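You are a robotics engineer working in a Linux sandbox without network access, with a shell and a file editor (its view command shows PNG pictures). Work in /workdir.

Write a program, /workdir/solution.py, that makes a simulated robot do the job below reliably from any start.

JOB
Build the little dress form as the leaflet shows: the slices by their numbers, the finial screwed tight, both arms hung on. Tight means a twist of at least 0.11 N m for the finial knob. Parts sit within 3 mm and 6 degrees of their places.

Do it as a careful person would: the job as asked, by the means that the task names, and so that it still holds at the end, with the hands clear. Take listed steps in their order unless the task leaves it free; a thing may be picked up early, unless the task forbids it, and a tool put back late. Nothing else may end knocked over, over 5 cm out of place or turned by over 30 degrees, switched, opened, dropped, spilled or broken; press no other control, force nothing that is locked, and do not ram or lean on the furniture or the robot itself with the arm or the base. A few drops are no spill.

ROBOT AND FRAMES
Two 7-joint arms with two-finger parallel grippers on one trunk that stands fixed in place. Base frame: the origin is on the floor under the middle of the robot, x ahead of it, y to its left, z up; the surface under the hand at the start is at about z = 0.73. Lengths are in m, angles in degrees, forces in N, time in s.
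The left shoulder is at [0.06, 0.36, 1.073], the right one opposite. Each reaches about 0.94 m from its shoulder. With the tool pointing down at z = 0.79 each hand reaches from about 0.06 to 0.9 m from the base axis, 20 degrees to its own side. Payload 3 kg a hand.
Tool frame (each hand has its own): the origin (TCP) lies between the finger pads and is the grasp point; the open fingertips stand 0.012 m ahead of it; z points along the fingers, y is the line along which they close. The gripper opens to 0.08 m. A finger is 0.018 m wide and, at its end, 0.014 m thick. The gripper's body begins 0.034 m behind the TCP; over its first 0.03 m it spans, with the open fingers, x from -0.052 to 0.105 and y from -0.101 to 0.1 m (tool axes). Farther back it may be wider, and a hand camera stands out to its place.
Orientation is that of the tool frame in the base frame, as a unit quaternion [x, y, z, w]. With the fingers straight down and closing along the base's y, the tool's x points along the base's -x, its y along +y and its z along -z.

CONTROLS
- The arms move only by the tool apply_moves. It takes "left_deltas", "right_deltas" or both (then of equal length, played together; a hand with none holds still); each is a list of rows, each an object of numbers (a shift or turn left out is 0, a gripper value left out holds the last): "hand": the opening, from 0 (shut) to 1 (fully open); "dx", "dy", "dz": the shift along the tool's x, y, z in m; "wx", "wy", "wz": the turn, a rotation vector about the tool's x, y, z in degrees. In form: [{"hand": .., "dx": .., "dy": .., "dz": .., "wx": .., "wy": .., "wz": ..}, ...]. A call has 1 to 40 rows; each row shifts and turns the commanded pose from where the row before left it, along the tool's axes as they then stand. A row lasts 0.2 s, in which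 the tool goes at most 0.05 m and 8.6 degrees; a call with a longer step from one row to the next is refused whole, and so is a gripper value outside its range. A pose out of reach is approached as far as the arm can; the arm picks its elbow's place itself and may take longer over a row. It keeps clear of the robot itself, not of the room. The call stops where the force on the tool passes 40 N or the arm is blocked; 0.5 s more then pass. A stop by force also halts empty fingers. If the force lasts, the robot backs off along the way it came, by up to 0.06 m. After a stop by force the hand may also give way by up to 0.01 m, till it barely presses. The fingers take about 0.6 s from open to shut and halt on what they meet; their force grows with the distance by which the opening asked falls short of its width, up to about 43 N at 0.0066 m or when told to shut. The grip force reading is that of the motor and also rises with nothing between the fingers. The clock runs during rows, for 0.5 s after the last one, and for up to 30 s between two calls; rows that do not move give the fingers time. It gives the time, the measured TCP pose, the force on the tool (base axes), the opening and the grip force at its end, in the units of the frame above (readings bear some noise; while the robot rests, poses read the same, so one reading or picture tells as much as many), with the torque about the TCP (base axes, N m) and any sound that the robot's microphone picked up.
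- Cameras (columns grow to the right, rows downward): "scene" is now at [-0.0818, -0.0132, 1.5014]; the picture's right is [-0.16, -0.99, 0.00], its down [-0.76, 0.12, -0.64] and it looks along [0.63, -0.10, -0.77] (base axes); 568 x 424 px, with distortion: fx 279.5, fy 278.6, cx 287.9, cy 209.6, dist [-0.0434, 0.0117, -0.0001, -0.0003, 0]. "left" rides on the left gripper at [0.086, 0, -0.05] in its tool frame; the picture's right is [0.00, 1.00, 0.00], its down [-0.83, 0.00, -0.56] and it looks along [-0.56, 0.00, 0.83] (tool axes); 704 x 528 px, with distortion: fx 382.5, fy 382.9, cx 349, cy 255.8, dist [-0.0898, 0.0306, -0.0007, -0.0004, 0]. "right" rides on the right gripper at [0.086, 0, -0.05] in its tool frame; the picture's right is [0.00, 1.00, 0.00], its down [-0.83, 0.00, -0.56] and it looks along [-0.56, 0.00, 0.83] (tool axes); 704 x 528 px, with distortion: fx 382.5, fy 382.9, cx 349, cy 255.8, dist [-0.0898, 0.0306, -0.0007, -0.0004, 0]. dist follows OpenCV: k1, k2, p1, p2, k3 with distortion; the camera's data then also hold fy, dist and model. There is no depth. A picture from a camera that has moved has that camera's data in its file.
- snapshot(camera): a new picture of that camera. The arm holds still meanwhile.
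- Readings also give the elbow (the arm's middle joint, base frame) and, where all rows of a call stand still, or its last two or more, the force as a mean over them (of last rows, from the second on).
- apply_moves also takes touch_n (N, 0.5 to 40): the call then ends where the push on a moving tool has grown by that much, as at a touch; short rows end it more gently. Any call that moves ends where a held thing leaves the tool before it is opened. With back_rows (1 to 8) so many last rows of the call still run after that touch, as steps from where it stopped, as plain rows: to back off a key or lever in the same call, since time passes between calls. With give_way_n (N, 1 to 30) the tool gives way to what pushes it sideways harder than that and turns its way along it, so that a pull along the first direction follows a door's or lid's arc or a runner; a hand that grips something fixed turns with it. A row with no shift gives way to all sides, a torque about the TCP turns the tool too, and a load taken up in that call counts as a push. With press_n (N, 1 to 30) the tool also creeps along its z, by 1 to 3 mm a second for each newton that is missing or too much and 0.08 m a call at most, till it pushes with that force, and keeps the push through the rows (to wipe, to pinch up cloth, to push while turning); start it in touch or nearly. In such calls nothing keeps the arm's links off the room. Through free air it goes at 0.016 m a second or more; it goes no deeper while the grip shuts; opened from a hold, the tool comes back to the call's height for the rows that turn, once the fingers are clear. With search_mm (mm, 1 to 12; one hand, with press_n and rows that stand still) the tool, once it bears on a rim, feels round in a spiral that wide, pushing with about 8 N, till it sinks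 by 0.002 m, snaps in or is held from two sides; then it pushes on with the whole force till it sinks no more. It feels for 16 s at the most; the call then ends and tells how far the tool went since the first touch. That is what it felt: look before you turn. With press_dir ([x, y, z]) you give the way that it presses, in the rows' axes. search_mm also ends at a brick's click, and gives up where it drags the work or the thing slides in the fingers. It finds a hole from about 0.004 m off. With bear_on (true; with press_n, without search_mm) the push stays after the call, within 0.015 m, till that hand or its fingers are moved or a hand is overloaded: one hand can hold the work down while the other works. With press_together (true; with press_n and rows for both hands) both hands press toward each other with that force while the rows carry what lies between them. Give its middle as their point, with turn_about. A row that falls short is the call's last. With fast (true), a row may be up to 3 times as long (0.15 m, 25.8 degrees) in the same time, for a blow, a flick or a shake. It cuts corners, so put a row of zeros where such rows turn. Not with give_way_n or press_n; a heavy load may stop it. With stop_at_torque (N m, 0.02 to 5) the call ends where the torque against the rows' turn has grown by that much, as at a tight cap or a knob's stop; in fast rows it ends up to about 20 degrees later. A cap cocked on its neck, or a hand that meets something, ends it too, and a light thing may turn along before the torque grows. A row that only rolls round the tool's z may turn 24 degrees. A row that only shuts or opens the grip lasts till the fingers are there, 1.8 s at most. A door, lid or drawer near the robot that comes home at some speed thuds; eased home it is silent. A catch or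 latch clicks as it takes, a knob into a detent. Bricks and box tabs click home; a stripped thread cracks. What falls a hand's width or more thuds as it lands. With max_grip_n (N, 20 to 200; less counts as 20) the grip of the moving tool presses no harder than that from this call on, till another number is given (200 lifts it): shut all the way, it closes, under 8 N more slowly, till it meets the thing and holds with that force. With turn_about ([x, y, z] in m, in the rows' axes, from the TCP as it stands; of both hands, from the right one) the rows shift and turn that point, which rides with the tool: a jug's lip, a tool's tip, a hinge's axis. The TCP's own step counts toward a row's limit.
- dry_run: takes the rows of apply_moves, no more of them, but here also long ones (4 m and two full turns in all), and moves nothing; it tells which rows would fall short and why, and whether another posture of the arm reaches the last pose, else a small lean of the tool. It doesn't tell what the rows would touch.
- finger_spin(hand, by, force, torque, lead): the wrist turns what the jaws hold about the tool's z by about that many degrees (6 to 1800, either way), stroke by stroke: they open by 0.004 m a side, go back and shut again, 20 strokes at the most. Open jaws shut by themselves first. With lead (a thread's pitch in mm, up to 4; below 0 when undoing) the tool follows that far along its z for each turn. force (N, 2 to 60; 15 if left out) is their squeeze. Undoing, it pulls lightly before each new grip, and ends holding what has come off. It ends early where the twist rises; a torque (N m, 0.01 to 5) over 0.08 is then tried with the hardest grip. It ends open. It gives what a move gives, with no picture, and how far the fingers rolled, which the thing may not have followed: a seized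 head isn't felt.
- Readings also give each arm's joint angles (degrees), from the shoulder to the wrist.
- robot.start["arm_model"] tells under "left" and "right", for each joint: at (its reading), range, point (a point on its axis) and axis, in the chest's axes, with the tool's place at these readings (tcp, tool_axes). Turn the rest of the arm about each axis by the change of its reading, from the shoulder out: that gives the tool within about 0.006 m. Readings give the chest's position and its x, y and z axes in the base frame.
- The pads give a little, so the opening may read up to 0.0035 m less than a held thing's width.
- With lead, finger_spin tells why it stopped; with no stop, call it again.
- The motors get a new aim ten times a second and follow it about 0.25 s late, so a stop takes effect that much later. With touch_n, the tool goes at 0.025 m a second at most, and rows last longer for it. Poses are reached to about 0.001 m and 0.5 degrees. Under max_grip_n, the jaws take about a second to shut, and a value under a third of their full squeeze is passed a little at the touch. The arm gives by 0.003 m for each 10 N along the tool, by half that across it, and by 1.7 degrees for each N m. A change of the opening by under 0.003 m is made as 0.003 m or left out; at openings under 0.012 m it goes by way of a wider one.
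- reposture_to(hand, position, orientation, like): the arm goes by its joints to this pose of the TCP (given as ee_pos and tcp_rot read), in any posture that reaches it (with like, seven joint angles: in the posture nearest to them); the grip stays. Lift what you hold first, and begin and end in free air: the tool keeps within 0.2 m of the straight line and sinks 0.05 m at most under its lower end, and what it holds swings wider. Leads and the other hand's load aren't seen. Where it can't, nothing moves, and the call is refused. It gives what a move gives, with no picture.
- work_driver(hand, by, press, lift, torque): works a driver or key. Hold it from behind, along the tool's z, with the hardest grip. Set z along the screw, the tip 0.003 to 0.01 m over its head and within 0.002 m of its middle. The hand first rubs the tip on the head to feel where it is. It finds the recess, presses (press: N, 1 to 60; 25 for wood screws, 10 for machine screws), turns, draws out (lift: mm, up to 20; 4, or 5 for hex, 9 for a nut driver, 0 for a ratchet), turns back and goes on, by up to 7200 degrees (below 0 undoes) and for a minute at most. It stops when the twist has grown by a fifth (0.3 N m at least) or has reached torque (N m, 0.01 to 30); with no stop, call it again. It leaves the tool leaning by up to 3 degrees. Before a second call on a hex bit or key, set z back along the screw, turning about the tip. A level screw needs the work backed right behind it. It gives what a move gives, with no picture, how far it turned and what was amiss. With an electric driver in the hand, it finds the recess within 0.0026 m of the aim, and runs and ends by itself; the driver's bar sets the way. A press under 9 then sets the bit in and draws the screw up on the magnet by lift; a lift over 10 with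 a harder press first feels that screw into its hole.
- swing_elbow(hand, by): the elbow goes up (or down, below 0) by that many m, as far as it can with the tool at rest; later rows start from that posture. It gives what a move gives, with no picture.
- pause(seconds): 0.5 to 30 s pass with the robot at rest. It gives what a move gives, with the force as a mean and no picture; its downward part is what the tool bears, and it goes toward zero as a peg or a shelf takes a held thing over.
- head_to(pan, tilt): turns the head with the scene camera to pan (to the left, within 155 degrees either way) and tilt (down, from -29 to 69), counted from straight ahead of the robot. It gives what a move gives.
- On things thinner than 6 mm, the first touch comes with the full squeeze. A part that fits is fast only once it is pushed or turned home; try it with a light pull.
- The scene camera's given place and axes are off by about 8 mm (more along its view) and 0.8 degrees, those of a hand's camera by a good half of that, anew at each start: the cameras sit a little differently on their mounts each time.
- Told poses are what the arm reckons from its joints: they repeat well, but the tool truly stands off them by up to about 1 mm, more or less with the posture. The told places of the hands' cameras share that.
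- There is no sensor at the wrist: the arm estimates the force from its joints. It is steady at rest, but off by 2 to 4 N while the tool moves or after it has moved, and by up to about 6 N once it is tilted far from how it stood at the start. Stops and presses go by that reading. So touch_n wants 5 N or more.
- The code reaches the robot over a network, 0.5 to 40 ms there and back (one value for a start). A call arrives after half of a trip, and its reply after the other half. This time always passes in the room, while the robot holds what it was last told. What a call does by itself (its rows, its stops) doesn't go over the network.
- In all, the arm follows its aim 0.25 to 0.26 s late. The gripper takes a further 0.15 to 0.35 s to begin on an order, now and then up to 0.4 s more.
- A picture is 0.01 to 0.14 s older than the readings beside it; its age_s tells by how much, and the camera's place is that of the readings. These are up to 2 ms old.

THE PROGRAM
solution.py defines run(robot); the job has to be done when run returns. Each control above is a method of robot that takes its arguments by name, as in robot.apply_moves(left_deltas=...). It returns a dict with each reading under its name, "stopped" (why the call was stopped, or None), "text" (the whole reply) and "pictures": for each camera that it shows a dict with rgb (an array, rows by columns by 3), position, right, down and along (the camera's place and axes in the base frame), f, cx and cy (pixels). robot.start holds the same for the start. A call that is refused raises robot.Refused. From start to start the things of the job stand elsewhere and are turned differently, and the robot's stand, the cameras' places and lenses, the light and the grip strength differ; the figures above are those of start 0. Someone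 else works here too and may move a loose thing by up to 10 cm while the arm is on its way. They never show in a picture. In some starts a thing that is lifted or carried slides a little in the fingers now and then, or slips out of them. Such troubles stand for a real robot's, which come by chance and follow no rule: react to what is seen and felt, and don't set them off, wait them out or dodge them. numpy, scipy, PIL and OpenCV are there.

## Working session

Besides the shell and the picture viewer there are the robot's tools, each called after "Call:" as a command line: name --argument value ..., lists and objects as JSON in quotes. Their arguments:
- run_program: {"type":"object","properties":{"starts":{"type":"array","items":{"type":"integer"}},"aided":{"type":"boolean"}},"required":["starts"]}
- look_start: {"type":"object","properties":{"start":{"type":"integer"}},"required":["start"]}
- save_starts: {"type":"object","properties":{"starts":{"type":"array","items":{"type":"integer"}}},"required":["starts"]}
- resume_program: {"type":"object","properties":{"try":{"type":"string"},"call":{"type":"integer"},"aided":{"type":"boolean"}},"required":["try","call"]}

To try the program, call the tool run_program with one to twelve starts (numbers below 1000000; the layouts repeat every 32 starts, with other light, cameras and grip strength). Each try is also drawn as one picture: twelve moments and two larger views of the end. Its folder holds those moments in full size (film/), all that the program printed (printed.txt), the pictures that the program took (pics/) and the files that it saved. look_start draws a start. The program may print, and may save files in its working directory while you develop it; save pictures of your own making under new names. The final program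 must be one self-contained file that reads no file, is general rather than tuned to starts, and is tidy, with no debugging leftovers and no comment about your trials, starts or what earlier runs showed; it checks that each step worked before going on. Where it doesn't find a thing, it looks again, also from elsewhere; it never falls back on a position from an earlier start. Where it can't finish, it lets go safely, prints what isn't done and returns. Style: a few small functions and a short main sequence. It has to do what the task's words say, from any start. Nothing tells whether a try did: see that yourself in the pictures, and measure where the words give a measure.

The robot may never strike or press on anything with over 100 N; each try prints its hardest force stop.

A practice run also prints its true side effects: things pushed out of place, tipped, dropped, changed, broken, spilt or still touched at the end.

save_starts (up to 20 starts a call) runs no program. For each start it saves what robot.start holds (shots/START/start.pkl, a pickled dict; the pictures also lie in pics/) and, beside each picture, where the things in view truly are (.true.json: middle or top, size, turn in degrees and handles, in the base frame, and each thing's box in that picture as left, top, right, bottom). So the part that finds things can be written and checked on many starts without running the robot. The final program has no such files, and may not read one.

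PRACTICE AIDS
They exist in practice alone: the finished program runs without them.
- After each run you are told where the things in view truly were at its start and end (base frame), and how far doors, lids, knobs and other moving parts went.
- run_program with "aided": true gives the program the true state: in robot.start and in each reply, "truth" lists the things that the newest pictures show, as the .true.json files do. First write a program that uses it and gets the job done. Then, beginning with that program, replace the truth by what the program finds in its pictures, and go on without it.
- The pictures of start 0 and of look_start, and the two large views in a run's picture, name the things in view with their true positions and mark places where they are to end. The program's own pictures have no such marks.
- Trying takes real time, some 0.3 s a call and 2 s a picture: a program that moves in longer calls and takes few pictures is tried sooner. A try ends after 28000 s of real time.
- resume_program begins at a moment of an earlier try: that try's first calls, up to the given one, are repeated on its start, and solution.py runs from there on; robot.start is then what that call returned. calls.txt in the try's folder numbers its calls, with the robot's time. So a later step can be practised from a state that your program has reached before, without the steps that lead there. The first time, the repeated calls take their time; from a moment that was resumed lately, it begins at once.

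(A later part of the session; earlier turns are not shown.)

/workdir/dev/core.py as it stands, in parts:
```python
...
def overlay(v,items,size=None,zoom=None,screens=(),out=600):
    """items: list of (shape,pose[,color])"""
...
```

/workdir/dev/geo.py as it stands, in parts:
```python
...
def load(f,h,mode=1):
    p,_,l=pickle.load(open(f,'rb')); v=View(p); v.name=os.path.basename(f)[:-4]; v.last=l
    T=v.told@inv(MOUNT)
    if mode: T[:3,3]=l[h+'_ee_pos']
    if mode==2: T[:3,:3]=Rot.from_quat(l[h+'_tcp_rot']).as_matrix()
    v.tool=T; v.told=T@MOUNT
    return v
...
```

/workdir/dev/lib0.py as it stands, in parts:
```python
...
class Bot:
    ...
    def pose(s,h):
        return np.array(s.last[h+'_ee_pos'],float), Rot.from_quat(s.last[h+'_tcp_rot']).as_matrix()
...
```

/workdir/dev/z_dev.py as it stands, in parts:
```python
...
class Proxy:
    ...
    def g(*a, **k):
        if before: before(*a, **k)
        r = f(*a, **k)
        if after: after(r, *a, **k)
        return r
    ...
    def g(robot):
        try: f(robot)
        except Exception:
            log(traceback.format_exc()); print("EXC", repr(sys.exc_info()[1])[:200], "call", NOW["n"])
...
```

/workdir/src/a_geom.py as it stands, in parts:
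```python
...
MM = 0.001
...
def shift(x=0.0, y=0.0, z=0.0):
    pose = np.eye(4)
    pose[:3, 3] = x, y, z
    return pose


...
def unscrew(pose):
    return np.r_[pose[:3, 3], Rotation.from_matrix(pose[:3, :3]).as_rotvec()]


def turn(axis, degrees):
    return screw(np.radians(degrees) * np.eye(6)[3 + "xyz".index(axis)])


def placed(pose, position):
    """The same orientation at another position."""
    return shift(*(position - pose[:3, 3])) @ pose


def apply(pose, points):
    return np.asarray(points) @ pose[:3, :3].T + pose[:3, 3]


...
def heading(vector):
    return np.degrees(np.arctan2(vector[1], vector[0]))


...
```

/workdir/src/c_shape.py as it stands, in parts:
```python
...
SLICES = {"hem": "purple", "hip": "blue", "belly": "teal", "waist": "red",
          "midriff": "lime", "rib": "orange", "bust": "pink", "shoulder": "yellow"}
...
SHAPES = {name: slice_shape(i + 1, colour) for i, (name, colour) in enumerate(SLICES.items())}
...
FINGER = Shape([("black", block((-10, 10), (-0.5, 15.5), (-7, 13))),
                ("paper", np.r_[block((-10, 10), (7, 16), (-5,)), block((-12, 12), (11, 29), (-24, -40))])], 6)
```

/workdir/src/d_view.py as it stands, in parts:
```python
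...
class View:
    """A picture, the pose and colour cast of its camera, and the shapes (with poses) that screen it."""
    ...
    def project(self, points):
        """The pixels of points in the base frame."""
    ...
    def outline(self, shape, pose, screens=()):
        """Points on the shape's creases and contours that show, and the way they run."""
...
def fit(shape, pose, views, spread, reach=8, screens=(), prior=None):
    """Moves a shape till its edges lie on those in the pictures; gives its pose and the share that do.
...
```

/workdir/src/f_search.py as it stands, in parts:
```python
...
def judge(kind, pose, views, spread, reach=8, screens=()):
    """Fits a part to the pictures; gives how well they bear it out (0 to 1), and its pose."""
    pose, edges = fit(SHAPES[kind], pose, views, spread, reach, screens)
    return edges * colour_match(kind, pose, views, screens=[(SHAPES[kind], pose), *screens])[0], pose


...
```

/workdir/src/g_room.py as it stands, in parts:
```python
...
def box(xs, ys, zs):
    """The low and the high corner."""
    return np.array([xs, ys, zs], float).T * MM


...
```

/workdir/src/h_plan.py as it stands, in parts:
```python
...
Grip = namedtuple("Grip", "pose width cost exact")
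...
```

View /workdir/runs/014_start0/film.png

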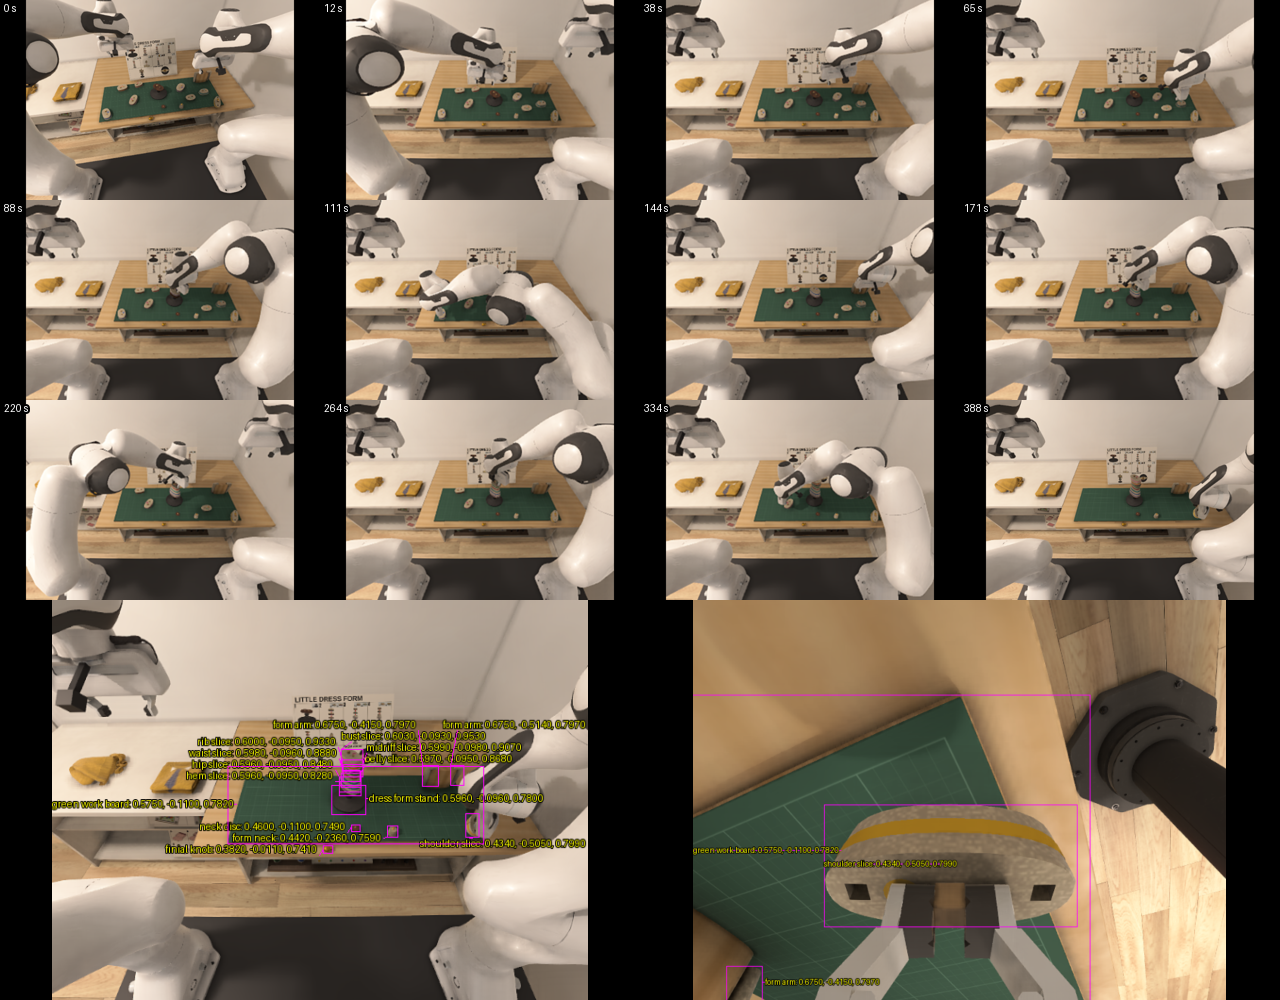

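```bash
cd /workdir; cut -c1-190 runs/014_start0/log.txt | sed -n '176,300p' | grep -v "travel\|fingers 52\|move r {} \|move l {} "; cd dev; cat mont.py; cat >> core.py <<'EOF'
def loadv(run,n):
    d=pickle.load(open(glob.glob(f'/workdir/runs/{run}*/v/{n}.pkl')[0],'rb')); p=d['pic']; p['rgb']=cv2.imdecode(p['rgb'],1)
    d['v']=View(p,d['pose'],d['cast'],[(FINGER,d['tool']@turn('z',a)@shift(y=d['gap']/2)) for a in (0,180)])
    d['hand']=d['state']['hands'][d['side']=='right']; d['places']=d['state']['places']
    return d
EOF
cat > t18.py <<'EOF'
from core import *
ims=[]
for n in map(int,sys.argv[2:]):
    d=loadv(sys.argv[1],n); h=d['hand']; v=d['v']
    it=[(SHAPES[h['load']],d['tool']@h['hold'])] if h['load'] else []
    ims.append(overlay(v,it+[(s,p,(0,0,255)) for s,p in v.screens],size=420))
cv2.imwrite('m.png',np.vstack([np.hstack(ims[i:i+2]) for i in range(0,len(ims),2)]))
EOF
python3 t18.py 014 53 58 61 257
```

```text
[177]    apply_moves stopped in row 8 (right hand): the force on the tool changed by as much as was asked; the commanded pose now lies on the row's line, as far along as the tool got
[177]   move r {'touch_n': 7} err [ 0.14  0.27  8.45  0.32 -0.37  0.24] F[ 3.2 -3.5  4.1] M[ 0.19  0.45 -0.01] gap 32.6/28
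[177] height 5.454427707829446
[178]    apply_moves the right tool went since the first touch: [0.0023, 0.0012, -0.0078] | stopped in row 4 (right hand): it sank and bears again, or is held from two sides; the commanded p
[178]   move r {'press_n': 10, 'search_mm': 3} err [ 0.  0.  0.  0. -0.  0.] F[ 0.4 -0.1  4.7] M[-0.18  0.03 -0.03] gap 36.5/29
[178] height -2.3455722921704725
[183]   judge midriff 0.48 [ 1.2  -0.32  0.18 -0.24 -0.07  1.08] T [-0.2 -0.1 -0.3] yaw -0.5 tilt 0.1/0
[183] MARK done midriff
[183] TAKE rib left w38 tilt 0 cost 0.01
[190]   judge rib 0.80 [ 0.67 -0.05 -0.57 -0.07 -0.11  0.02] T [-0.9  0.6 -0.6] yaw -0.3 tilt 0.1/0
[193]   move l {'touch_n': 8} err [-0.07 -0.01  0.33  0.3  -0.09 -0.04] F[ 1.3 -0.6  0.3] M[-0.05  0.16  0.19] gap 52.1/0
[194]   fingers 0 {'max_grip_n': 30} F[ 0.3 -1.2  1.2] M[-0.05  0.17  0.18] gap 32.6/27
[197]   judge rib 0.32 [ 2.94 -1.2  -1.71  1.09 -0.98  3.05] T [ 2.1 -1.6 -3. ] yaw 2.8 tilt 1.4/0
[197]   hold [-2.24 -2.68  2.22 -0.89 -1.21 -3.09]
[199] MARK over rib
[202]   judge rib 0.27 [ 0.11  1.67  1.32  2.31 -1.12  1.46] T [-0.4 -1.2 -0.7] yaw 5.1 tilt 2.7/1
[202]   hold [-1.31 -2.52  0.82 -3.13  0.03 -4.58]
[202]   judge midriff 0.46 [-0.28  0.85  0.01  0.03  0.01  0.41] T [-0.5  0.7 -0.3] yaw -0.1 tilt 0.0/0
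[205]   judge rib 0.31 [ 0.14  0.91  0.56  0.21  0.36 -0.05] T [-1.  -1.  -0.9] yaw 5.0 tilt 0.4/3
[205]   hold [-0.75 -1.88  0.2  -2.95  0.41 -4.55]
[205]   judge midriff 0.59 [ 0.02 -0.26 -0.01  0.03  0.02 -0.42] T [-0.4  0.5 -0.3] yaw -0.5 tilt 0.0/0
[207]    apply_moves stopped in row 7 (left hand): the force on the tool changed by as much as was asked; the commanded pose now lies on the row's line, as far along as the tool got
[207]   move l {'touch_n': 7} err [ 0.71  0.06  8.92  0.13 -0.1  -0.04] F[ 1.  -0.6  3. ] M[-0.12  0.27  0.  ] gap 32.6/27
[207] height 5.917573899539064
[208]    apply_moves the left tool went since the first touch: [0.0006, 0.0012, -0.0022]
[208]   move l {'press_n': 10, 'search_mm': 3} err [ 0.  0.  0. -0. -0.  0.] F[-2.2  0.3  6.7] M[-0.23  0.28  0.18] gap 36.5/26
[208] height 2.517573899539105
[213]   judge rib 0.24 [ 1.18  2.07  1.76 -2.48  0.87 -4.38] T [ 0.3 -0.3 -4.6] yaw 0.1 tilt 2.6/9
[213] MARK done rib
[213] TAKE bust right w38 tilt -0 cost 0.01
[221]   judge bust 0.83 [ 0.69 -0.31 -0.19 -0.8   0.49  0.1 ] T [-0.6  0.1 -0.6] yaw -0.4 tilt 0.5/0
[224]   move r {'touch_n': 8} err [ 0.07 -0.73 -0.1   0.14  0.06 -0.24] F[1.3 0.  2.3] M[ 0.04  0.14 -0.06] gap 51.6/0
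[225]   fingers 0 {'max_grip_n': 30} F[1.4 0.  2.3] M[ 0.04  0.16 -0.07] gap 32.6/26
[228]   judge bust 0.34 [ 0.61  0.29 -0.33  0.81  1.44  2.03] T [ 0.1  1.1 -0.8] yaw 1.6 tilt 1.7/0
[228]   hold [-1.1  -0.88  0.11 -1.51 -0.08 -2.19]
[230] MARK over bust
[233]   judge bust 0.32 [ 0.22 -0.14 -0.21  0.19 -0.43  0.52] T [-0.1 -0.6 -0.8] yaw 2.7 tilt 2.4/4
[233]   hold [-1.3  -0.94  0.33 -1.99 -0.16 -2.69]
[233]   judge rib 0.32 [ 0.13  0.52 -0.05 -0.06  0.09  0.1 ] T [ 0.5  0.3 -4.6] yaw 0.2 tilt 2.7/9
[236]   judge bust 0.28 [ 0.25  0.07 -0.05  0.35 -0.63  0.97] T [ 0.3 -0.7 -0.5] yaw 3.1 tilt 2.0/5
[236]   hold [-1.34 -1.    0.37 -2.73 -0.24 -3.64]
[236]   judge rib 0.40 [ 0.48 -0.28 -0.02 -0.04  0.07 -1.74] T [ 0.9 -0.  -4.6] yaw -1.5 tilt 2.8/9
[238]    apply_moves stopped in row 5 (right hand): the force on the tool changed by as much as was asked; the commanded pose now lies on the row's line, as far along as the tool got
[238]   move r {'touch_n': 7} err [ 0.12  0.76 12.67 -0.01 -0.37 -0.05] F[ 1.6 -0.1  1.6] M[ 0.02  0.07 -0.25] gap 32.4/25
[238] height 9.669113643286597
[239]    apply_moves the right tool went since the first touch: [-0.0011, 0.0009, -0.0071] | stopped in row 4 (right hand): it sank and bears again, or is held from two sides; the commanded 
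[239]   move r {'press_n': 10, 'search_mm': 3} err [ 0.  0.  0. -0. -0. -0.] F[3.8 0.4 3.6] M[-0.03  0.38 -0.22] gap 36.5/28
[239] height 1.7691136432866905
[244]   judge bust 0.68 [ 0.93  2.05  3.26 -2.2   6.14 -1.46] T [ 0.3 -0.1 -0.4] yaw 1.1 tilt 8.7/9
[244] MARK done bust
[244] TAKE shoulder right w12 tilt -1 cost 0.11
[250]   judge shoulder 0.54 [-0.26 -0.13 -0.52 -1.13  0.47  0.  ] T [ 0.4 -0.2 -0.4] yaw -0.5 tilt 0.6/0
[251]   fingers 26 {} F[ 2.5 -0.8  0.6] M[ 0.13  0.29 -0.04] gap 25.9/0
[253]   move r {'touch_n': 8} err [-0.04  0.12  0.06  0.    0.02 -0.17] F[3.2 0.2 2.3] M[-0.18  0.33  0.02] gap 25.9/0
[254]   fingers 0 {'max_grip_n': 30} F[3.3 0.2 2.6] M[-0.19  0.36  0.  ] gap 9.8/25
[257]   judge shoulder 0.15 [ 0.39  0.9  -1.16 -0.41  0.27  0.26] T [ 0.6  1.2 -2.1] yaw 0.7 tilt 1.1/0
[257] Traceback (most recent call last):
  File "solution.py", line 1242, in g
    try: f(robot)
         ~^^^^^^^
  File "solution.py", line 1254, in run
    hand = fetch(room, name, [seat()])
  File "solution.py", line 1159, in fetch
    if take(room, name, first):
       ~~~~^^^^^^^^^^^^^^^^^^^
  File "solution.py", line 1195, in g
    r = f(*a, **k)
  File "solution.py", line 1129, in take
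    check_hold(hand, hand.look())
    ~~~~~~~~~~^^^^^^^^^^^^^^^^^^^
  File "solution.py", line 1195, in g
    r = f(*a, **k)
  File "solution.py", line 1105, in check_hold
    raise Trouble("the %s is not in the fingers" % hand.load)
<run_path>.Trouble: the shoulder is not in the fingers

import sys,cv2,numpy as np
def mont(files,cols=3,w=620,crop=None,out='/workdir/dev/m.png',flip=True):
    T=[]
    for f in files:
        im=cv2.imread(f) if isinstance(f,str) else f
        if crop: im=im[crop[1]:crop[3],crop[0]:crop[2]]
        if flip: im=im[::-1,::-1]
        im=cv2.resize(im,(w,int(w*im.shape[0]/im.shape[1])),interpolation=cv2.INTER_CUBIC if w>im.shape[1] else cv2.INTER_AREA)
        if isinstance(f,str): cv2.putText(im,f[-28:],(4,14),0,0.5,(0,255,255),1)
        T.append(im)
    while len(T)%cols: T.append(0*T[0])
    cv2.imwrite(out,np.vstack([np.hstack(T[i:i+cols]) for i in range(0,len(T),cols)]))
```

View /workdir/dev/m.png

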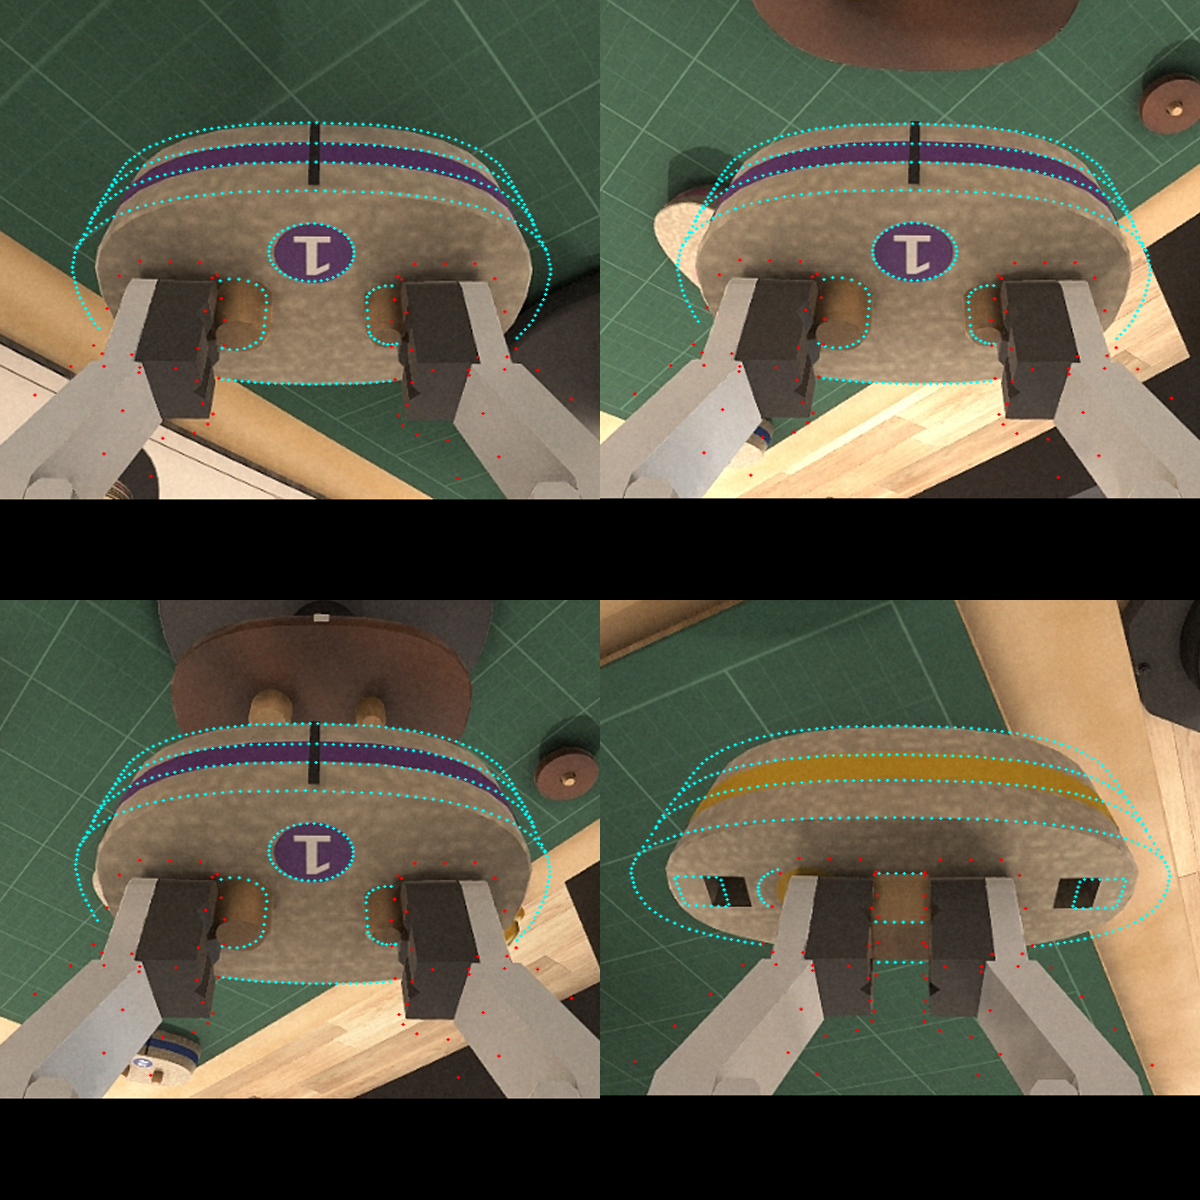

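```bash
cd /workdir/dev; cat > t19.py <<'EOF'
from core import *
import json
for s in (0,1,2,3,4,5):
    T=json.load(open(glob.glob(f'/workdir/shots/{s}/pics/*scene.true.json')[0]))
    T=T if isinstance(T,list) else T.get('things',T)
    print(s,[(t['name'][:4],t['size']) for t in T if t['name'].split()[0] in('hem','shoulder','rib')])
ims=[]
for n,name in ((46,'hem'),(250,'shoulder'),(69,'hem'),(190,'rib')):
    d=loadv('014',n); v=d['v']
    r,p=judge(name,d['places'][name],[v],(3,3,1,2,2,5),10)
    ims.append(overlay(v,[(SHAPES[name],p)],size=330)); print(d['pic']['f'],d['pic']['fy'],d['pic']['dist'])
cv2.imwrite('m.png',np.vstack([np.hstack(ims[i:i+2]) for i in range(0,len(ims),2)]))
EOF
python3 t19.py
```

```text
0 [('hem ', [0.088, 0.057, 0.028]), ('rib ', [0.08, 0.058, 0.028]), ('shou', [0.1, 0.049, 0.03])]
1 [('hem ', [0.088, 0.057, 0.028]), ('rib ', [0.08, 0.058, 0.028]), ('shou', [0.1, 0.049, 0.03])]
2 [('hem ', [0.088, 0.057, 0.028]), ('rib ', [0.08, 0.058, 0.028]), ('shou', [0.1, 0.049, 0.03])]
3 [('hem ', [0.088, 0.057, 0.028]), ('rib ', [0.08, 0.058, 0.028]), ('shou', [0.1, 0.049, 0.03])]
4 [('hem ', [0.088, 0.057, 0.028]), ('rib ', [0.08, 0.058, 0.028]), ('shou', [0.1, 0.049, 0.03])]
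5 [('hem ', [0.088, 0.057, 0.028]), ('rib ', [0.08, 0.058, 0.028]), ('shou', [0.1, 0.049, 0.03])]
382.5 382.9 [-0.09  0.03 -0.   -0.    0.  ]
382.5 382.9 [-0.09  0.03 -0.   -0.    0.  ]
382.5 382.9 [-0.09  0.03 -0.   -0.    0.  ]
382.5 382.9 [-0.09  0.03 -0.   -0.    0.  ]
```

View /workdir/dev/m.png

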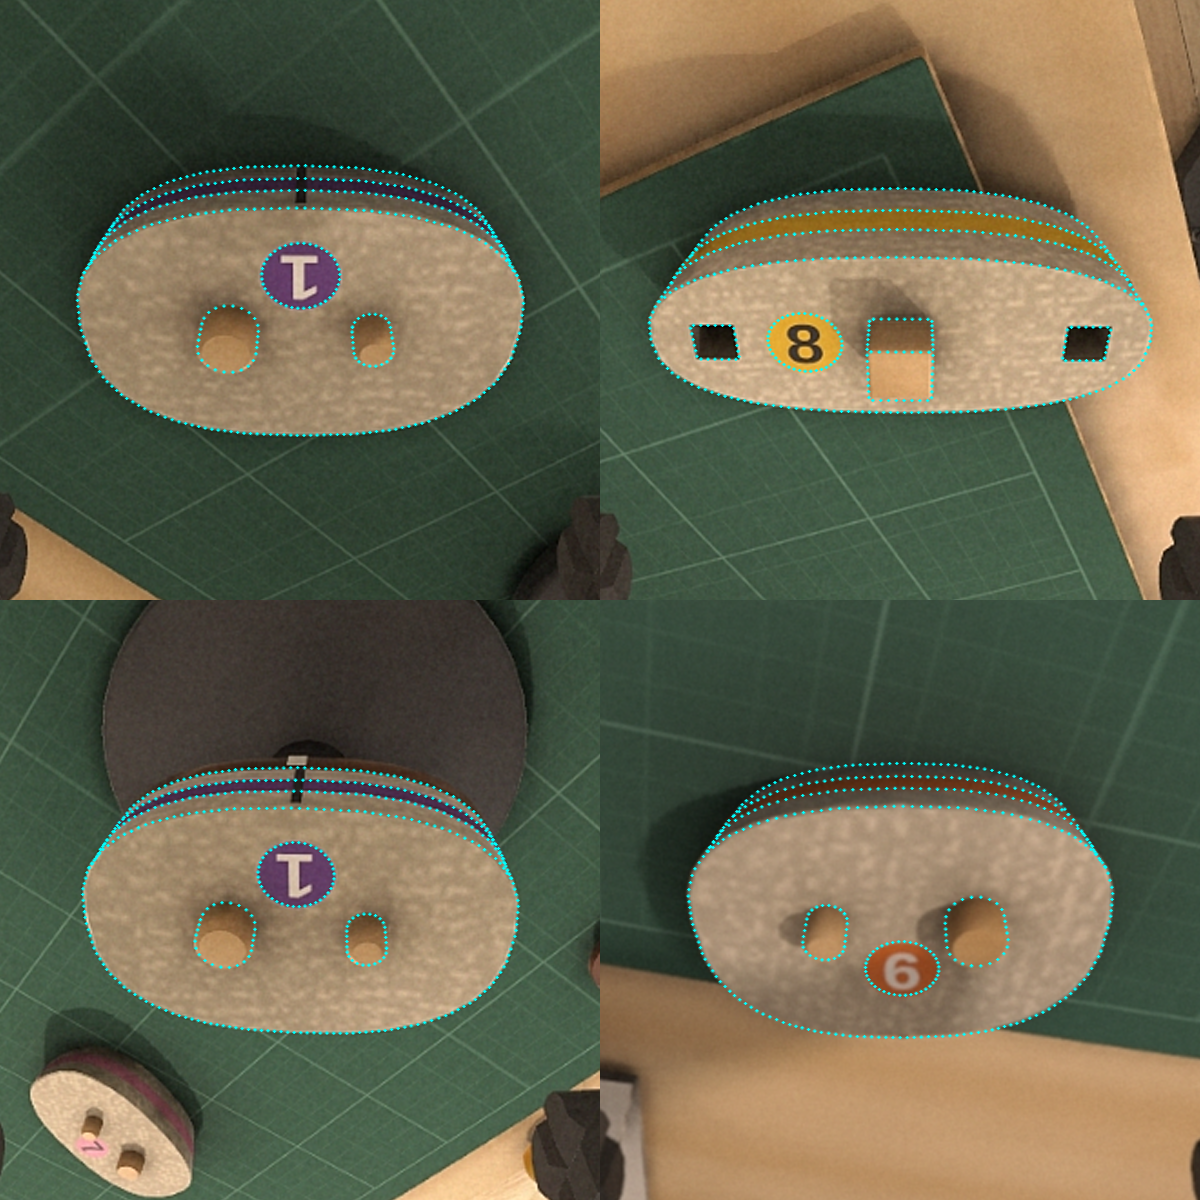

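```bash
cd /workdir/dev; cat > t20.py <<'EOF'
from core import *
d=loadv('014',257); v=d['v']; h=d['hand']; P=d['tool']@h['hold']
print(h['hold'].round(4)*1000, (inv(d['tool'])@v.pose)*1000, sep='\n')
print(d['truth'][0].keys()); print([t for t in d['truth'] if 'shoulder' in t['name']])
print(v.project(apply(P,np.array([(37,0,20),(-37,0,20),(50,0,20),(-50,0,20),(0,-19,20),(0,20,20),(0,0,30)])*MM)))
im=np.ascontiguousarray(v.rgb[...,::-1]).astype(np.uint8); im=cv2.resize(im,None,fx=2,fy=2,interpolation=cv2.INTER_CUBIC)
for q in v.project(apply(P,v.outline(SHAPES['shoulder'],P)[0])): cv2.circle(im,tuple(int(x*2+1) for x in q),1,(255,255,0),-1)
cv2.imwrite('m.png',im)
EOF
python3 t20.py
```

```text
[[    2.9  1000.      0.1     0.2]
 [ 1000.     -2.9     0.4    -0. ]
 [    0.4     0.1 -1000.     33.1]
 [    0.      0.      0.   1000. ]]
[[   9.55 -830.9  -556.34   84.53]
 [ 999.95    8.26    4.83    2.06]
 [   0.58 -556.36  830.94  -50.67]
 [   0.      0.      0.   1000.  ]]
dict_keys(['name', 'centre', 'size', 'yaw', 'tilt', 'foot_top_z'])
[{'name': 'shoulder slice', 'centre': [0.434, -0.505, 0.799], 'size': [0.1, 0.049, 0.03], 'yaw': 156.0, 'tilt': 0, 'foot_top_z': [0.783, 0.814]}]
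[[476.92 386.25]
 [199.56 384.69]
 [524.15 385.41]
 [152.39 383.36]
 [338.82 427.26]
 [337.29 332.99]
 [337.22 420.84]]
```

View /workdir/dev/m.png

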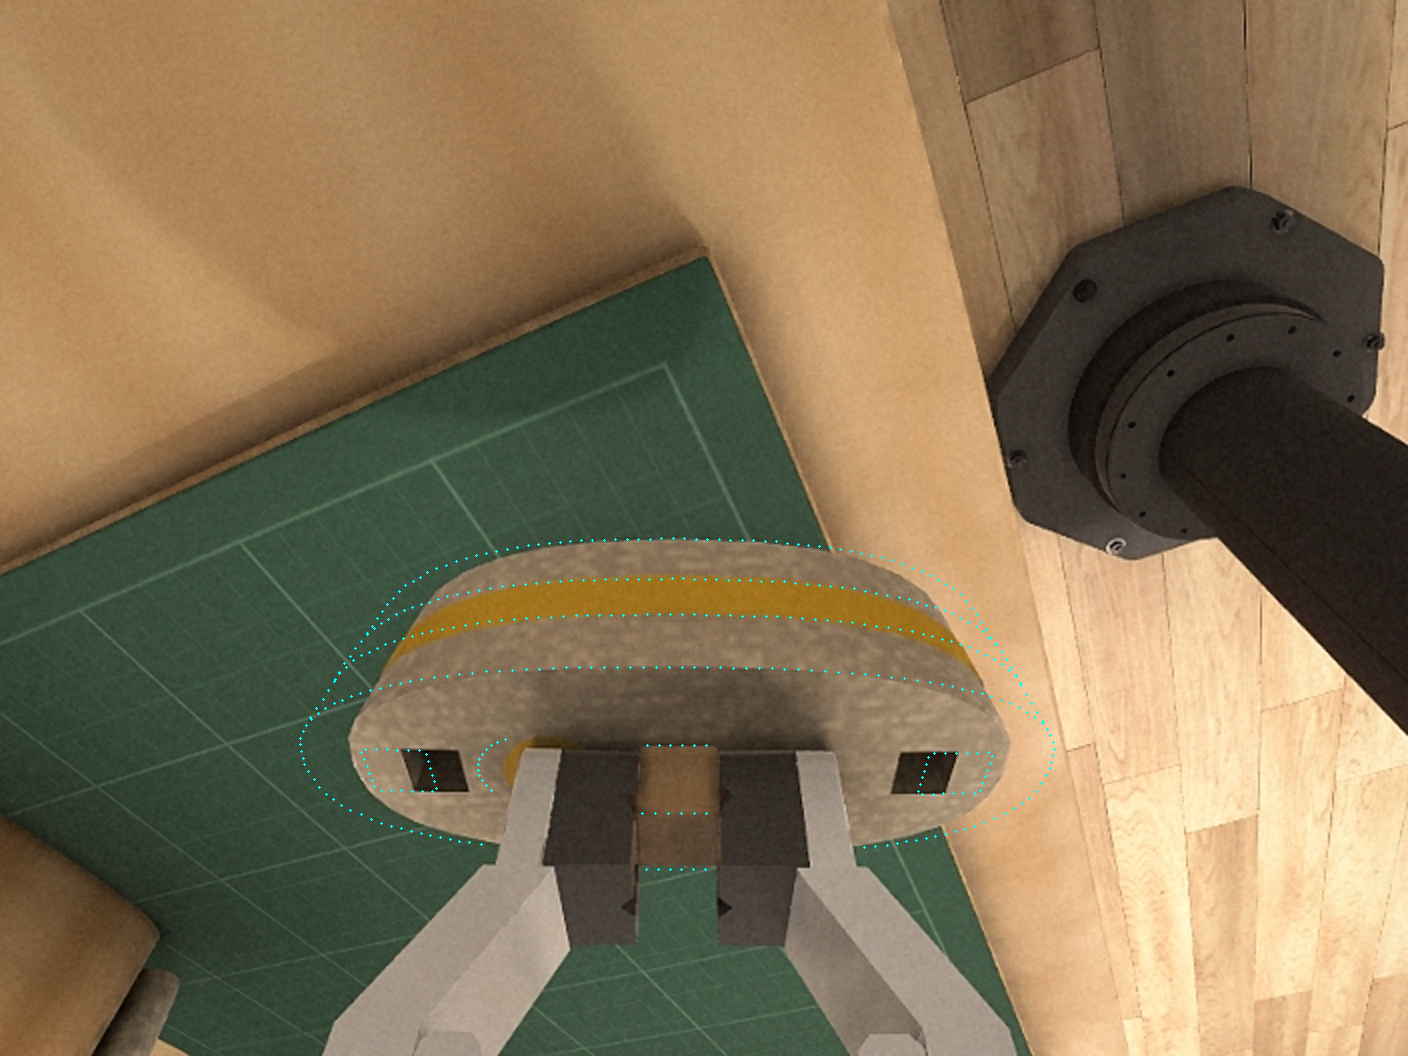

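```bash
cd /workdir/dev; cat > t21.py <<'EOF'
from core import *
for n in (53,58,61,80,84,87,107,112,115,137,142,145,167,172,175,197,202,205,228,233,236,257):
    d=loadv('014',n); v=d['v']; h=d['hand']; g=Grip(*h['grip']); name=h['load']
    best=[]
    for s in np.arange(0.84,0.98,0.005):
        S=g.pose@np.diag([1,s,1,1])@inv(g.pose)
        p,e=fit(SHAPES[name],d['tool']@inv(g.pose)@S,[v],(2,2,2,4,4,4),14)
        best.append((e,s,p@inv(S)))
    e,s,p=max(best,key=lambda b:b[0])
    print(n,name,'gap %.1f'%(d['gap']*1e3),'s %.3f -> width %.1f'%(s,s*g.width*1e3),'edges %.2f'%e,unscrew(inv(d['tool'])@p@g.pose)*[1e3,1e3,1e3,57.3,57.3,57.3])
EOF
python3 t21.py
```

```text
53 hem gap 33.1 s 0.910 -> width 34.1 edges 0.82 [-0.17  0.29  0.11  0.04  0.05  0.02]
58 hem gap 33.1 s 0.910 -> width 34.1 edges 0.80 [-0.23  0.3   0.18  0.16  0.09  0.13]
61 hem gap 33.1 s 0.910 -> width 34.1 edges 0.80 [-0.19  0.32  0.14  0.24  0.01  0.12]
80 hip gap 32.9 s 0.900 -> width 33.8 edges 0.82 [-0.05  0.31 -0.23  0.01 -0.28 -0.14]
84 hip gap 32.9 s 0.900 -> width 33.8 edges 0.83 [-0.05  0.29 -0.22  0.06 -0.31 -0.14]
87 hip gap 32.9 s 0.900 -> width 33.8 edges 0.78 [-0.08  0.28 -0.18 -0.11 -0.37 -0.18]
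107 belly gap 32.4 s 0.890 -> width 33.4 edges 0.89 [-0.14  0.32  0.14  0.19 -0.01  0.33]
112 belly gap 32.4 s 0.885 -> width 33.2 edges 0.86 [ 0.03  0.31 -0.04  0.15  0.15  0.25]
115 belly gap 32.4 s 0.885 -> width 33.2 edges 0.84 [ 0.01  0.35 -0.02  0.24  0.13  0.44]
137 waist gap 32.9 s 0.905 -> width 33.9 edges 0.84 [ 0.39  0.12 -0.05 -0.44  0.11 -0.33]
142 waist gap 32.9 s 0.900 -> width 33.8 edges 0.85 [ 0.57  0.08 -0.25 -0.22  0.28 -0.38]
145 waist gap 32.9 s 0.905 -> width 33.9 edges 0.84 [ 0.44  0.12 -0.14 -0.2   0.19 -0.26]
167 midriff gap 32.6 s 0.900 -> width 33.8 edges 0.83 [-0.55  0.28  0.12 -0.22 -0.25 -0.51]
172 midriff gap 32.6 s 0.900 -> width 33.8 edges 0.78 [-0.67  0.21  0.03 -0.49  0.51 -0.59]
175 midriff gap 32.6 s 0.885 -> width 33.2 edges 0.74 [-0.1   0.25 -0.62 -0.22  1.21 -0.38]
197 rib gap 32.6 s 0.920 -> width 34.5 edges 0.79 [-0.97  0.21  0.98 -0.01 -0.9   0.1 ]
202 rib gap 32.6 s 0.895 -> width 33.6 edges 0.82 [-0.09  0.05 -0.29 -0.11  0.56 -0.12]
205 rib gap 32.6 s 0.900 -> width 33.8 edges 0.81 [-0.16  0.13 -0.23 -0.09  0.49  0.02]
228 bust gap 32.6 s 0.890 -> width 33.4 edges 0.82 [-0.36  0.26 -0.46  0.12  0.09 -0.31]
233 bust gap 32.6 s 0.890 -> width 33.4 edges 0.78 [-0.47  0.29 -0.37  0.27  0.13 -0.16]
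236 bust gap 32.6 s 0.890 -> width 33.4 edges 0.76 [-0.47  0.25 -0.36  0.19  0.12 -0.23]
257 shoulder gap 9.6 s 0.875 -> width 10.5 edges 0.83 [ 0.28  0.22  0.15 -0.01 -0.02 -0.24]
```

```bash
cd /workdir/dev; cat > t22.py <<'EOF'
from core import *
names=['stand']+list(SLICES)
for k,(a,b,c) in enumerate(((58,61,None),(84,87,69),(112,115,95),(142,145,123),(172,175,153),(202,205,183))):
    ref=None
    for n in (a,b,c):
        if n is None: continue
        d=loadv('014',n); v=d['v']; h=d['hand']; name=names[k]; scr=[]
        if h['load']:
            g=Grip(*h['grip']); S=g.pose@np.diag([1,(d['gap']+.001)/g.width,1,1])@inv(g.pose); scr=[(SHAPES[h['load']],d['tool']@inv(g.pose)@S)]
        P=d['places'][name] if ref is None else ref
        out=[]
        for spread in ((2,2,2,1,1,2),(2,2,2,.2,.2,2)):
            P0=placed(turn('z',heading(P[:3,0])),P[:3,3])
            r,p=judge(name,P0,[v],spread,10,scr); top=(0,0,SHAPES[name].box[1,2]-.004)
            if ref is None: ref=p; T=d['tool']
            out.append('%.2f %s'%(r,np.r_[(apply(p,top)-apply(ref,top))@T[:3,:3]*1e3,np.degrees(unscrew(p@inv(ref))[3:])@T[:3,:3]]))
        print(n,name,d['side'],*out,'z %.1f'%(p[2,3]*1e3))
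EOF
python3 t22.py
```

```text
58 stand right 0.82 [ 0.  0.  0. -0. -0.  0.] 0.81 [ 0.06 -0.   -0.08 -0.01 -0.21 -0.01] z 738.6
61 stand right 0.70 [-0.07  0.16 -1.1  -0.03 -0.09 -0.01] 0.68 [ 0.06  0.16 -1.29 -0.02 -0.22 -0.01] z 739.8
84 hem right 0.65 [ 0.  0.  0.  0. -0. -0.] 0.65 [-0.1   0.01 -0.12  0.02  0.72  0.03] z 813.5
87 hem right 0.65 [-0.33  0.07 -0.29  0.03  0.66  0.01] 0.68 [-0.35  0.07 -0.27  0.02  0.76  0.01] z 813.7
69 hem right 0.77 [-0.39 -0.19 -0.16  0.03  1.18  0.07] 0.74 [-0.39 -0.19 -0.08  0.02  0.85  0.06] z 813.5
112 hip right 0.67 [ 0.  0.  0.  0. -0.  0.] 0.66 [ 0.15  0.04 -0.01  0.13 -0.74  0.08] z 833.3
115 hip right 0.67 [-0.01 -0.12 -0.25 -0.1   0.16 -0.07] 0.66 [ 0.09 -0.05 -0.4   0.13 -0.75  0.12] z 833.7
95 hip right 0.68 [ 0.33 -0.4  -0.06  0.22 -1.44  0.  ] 0.68 [ 0.36 -0.4   0.08  0.15 -0.91  0.09] z 833.2
142 belly left 0.65 [ 0.  0.  0. -0.  0. -0.] 0.62 [ 0.12  0.03  0.05  0.11 -0.76  0.09] z 853.8
145 belly left 0.63 [-0.01  0.09  0.05  0.07 -0.3  -0.04] 0.63 [ 0.02  0.1   0.07  0.12 -0.79  0.03] z 853.8
123 belly right 0.65 [-0.6   0.38  0.13  0.01 -0.39  0.06] 0.65 [-0.6   0.41  0.22  0.11 -0.77  0.15] z 853.6
172 waist right 0.53 [ 0.  0.  0. -0.  0.  0.] 0.53 [-0.09 -0.01 -0.   -0.02  0.56 -0.01] z 873.2
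175 waist right 0.57 [ 0.17  0.21 -0.38 -0.02  0.62 -0.09] 0.56 [ 0.17  0.21 -0.38 -0.02  0.61 -0.09] z 873.6
153 waist left 0.62 [-0.5   0.11 -0.55 -0.13  0.61 -0.03] 0.62 [-0.5   0.13 -0.56 -0.03  0.61 -0.09] z 873.7
202 midriff left 0.46 [ 0.  0.  0. -0.  0.  0.] 0.46 [ 0.03  0.02  0.04  0.09 -0.19  0.04] z 893.9
205 midriff left 0.65 [-0.27 -0.09  0.14  0.11  0.07  0.44] 0.63 [-0.26 -0.09  0.15  0.09 -0.18  0.44] z 893.7
183 midriff right 0.49 [-0.86 -0.19  0.09  0.15 -0.28  0.25] 0.52 [-0.86 -0.2   0.11  0.1  -0.21  0.29] z 893.8
```

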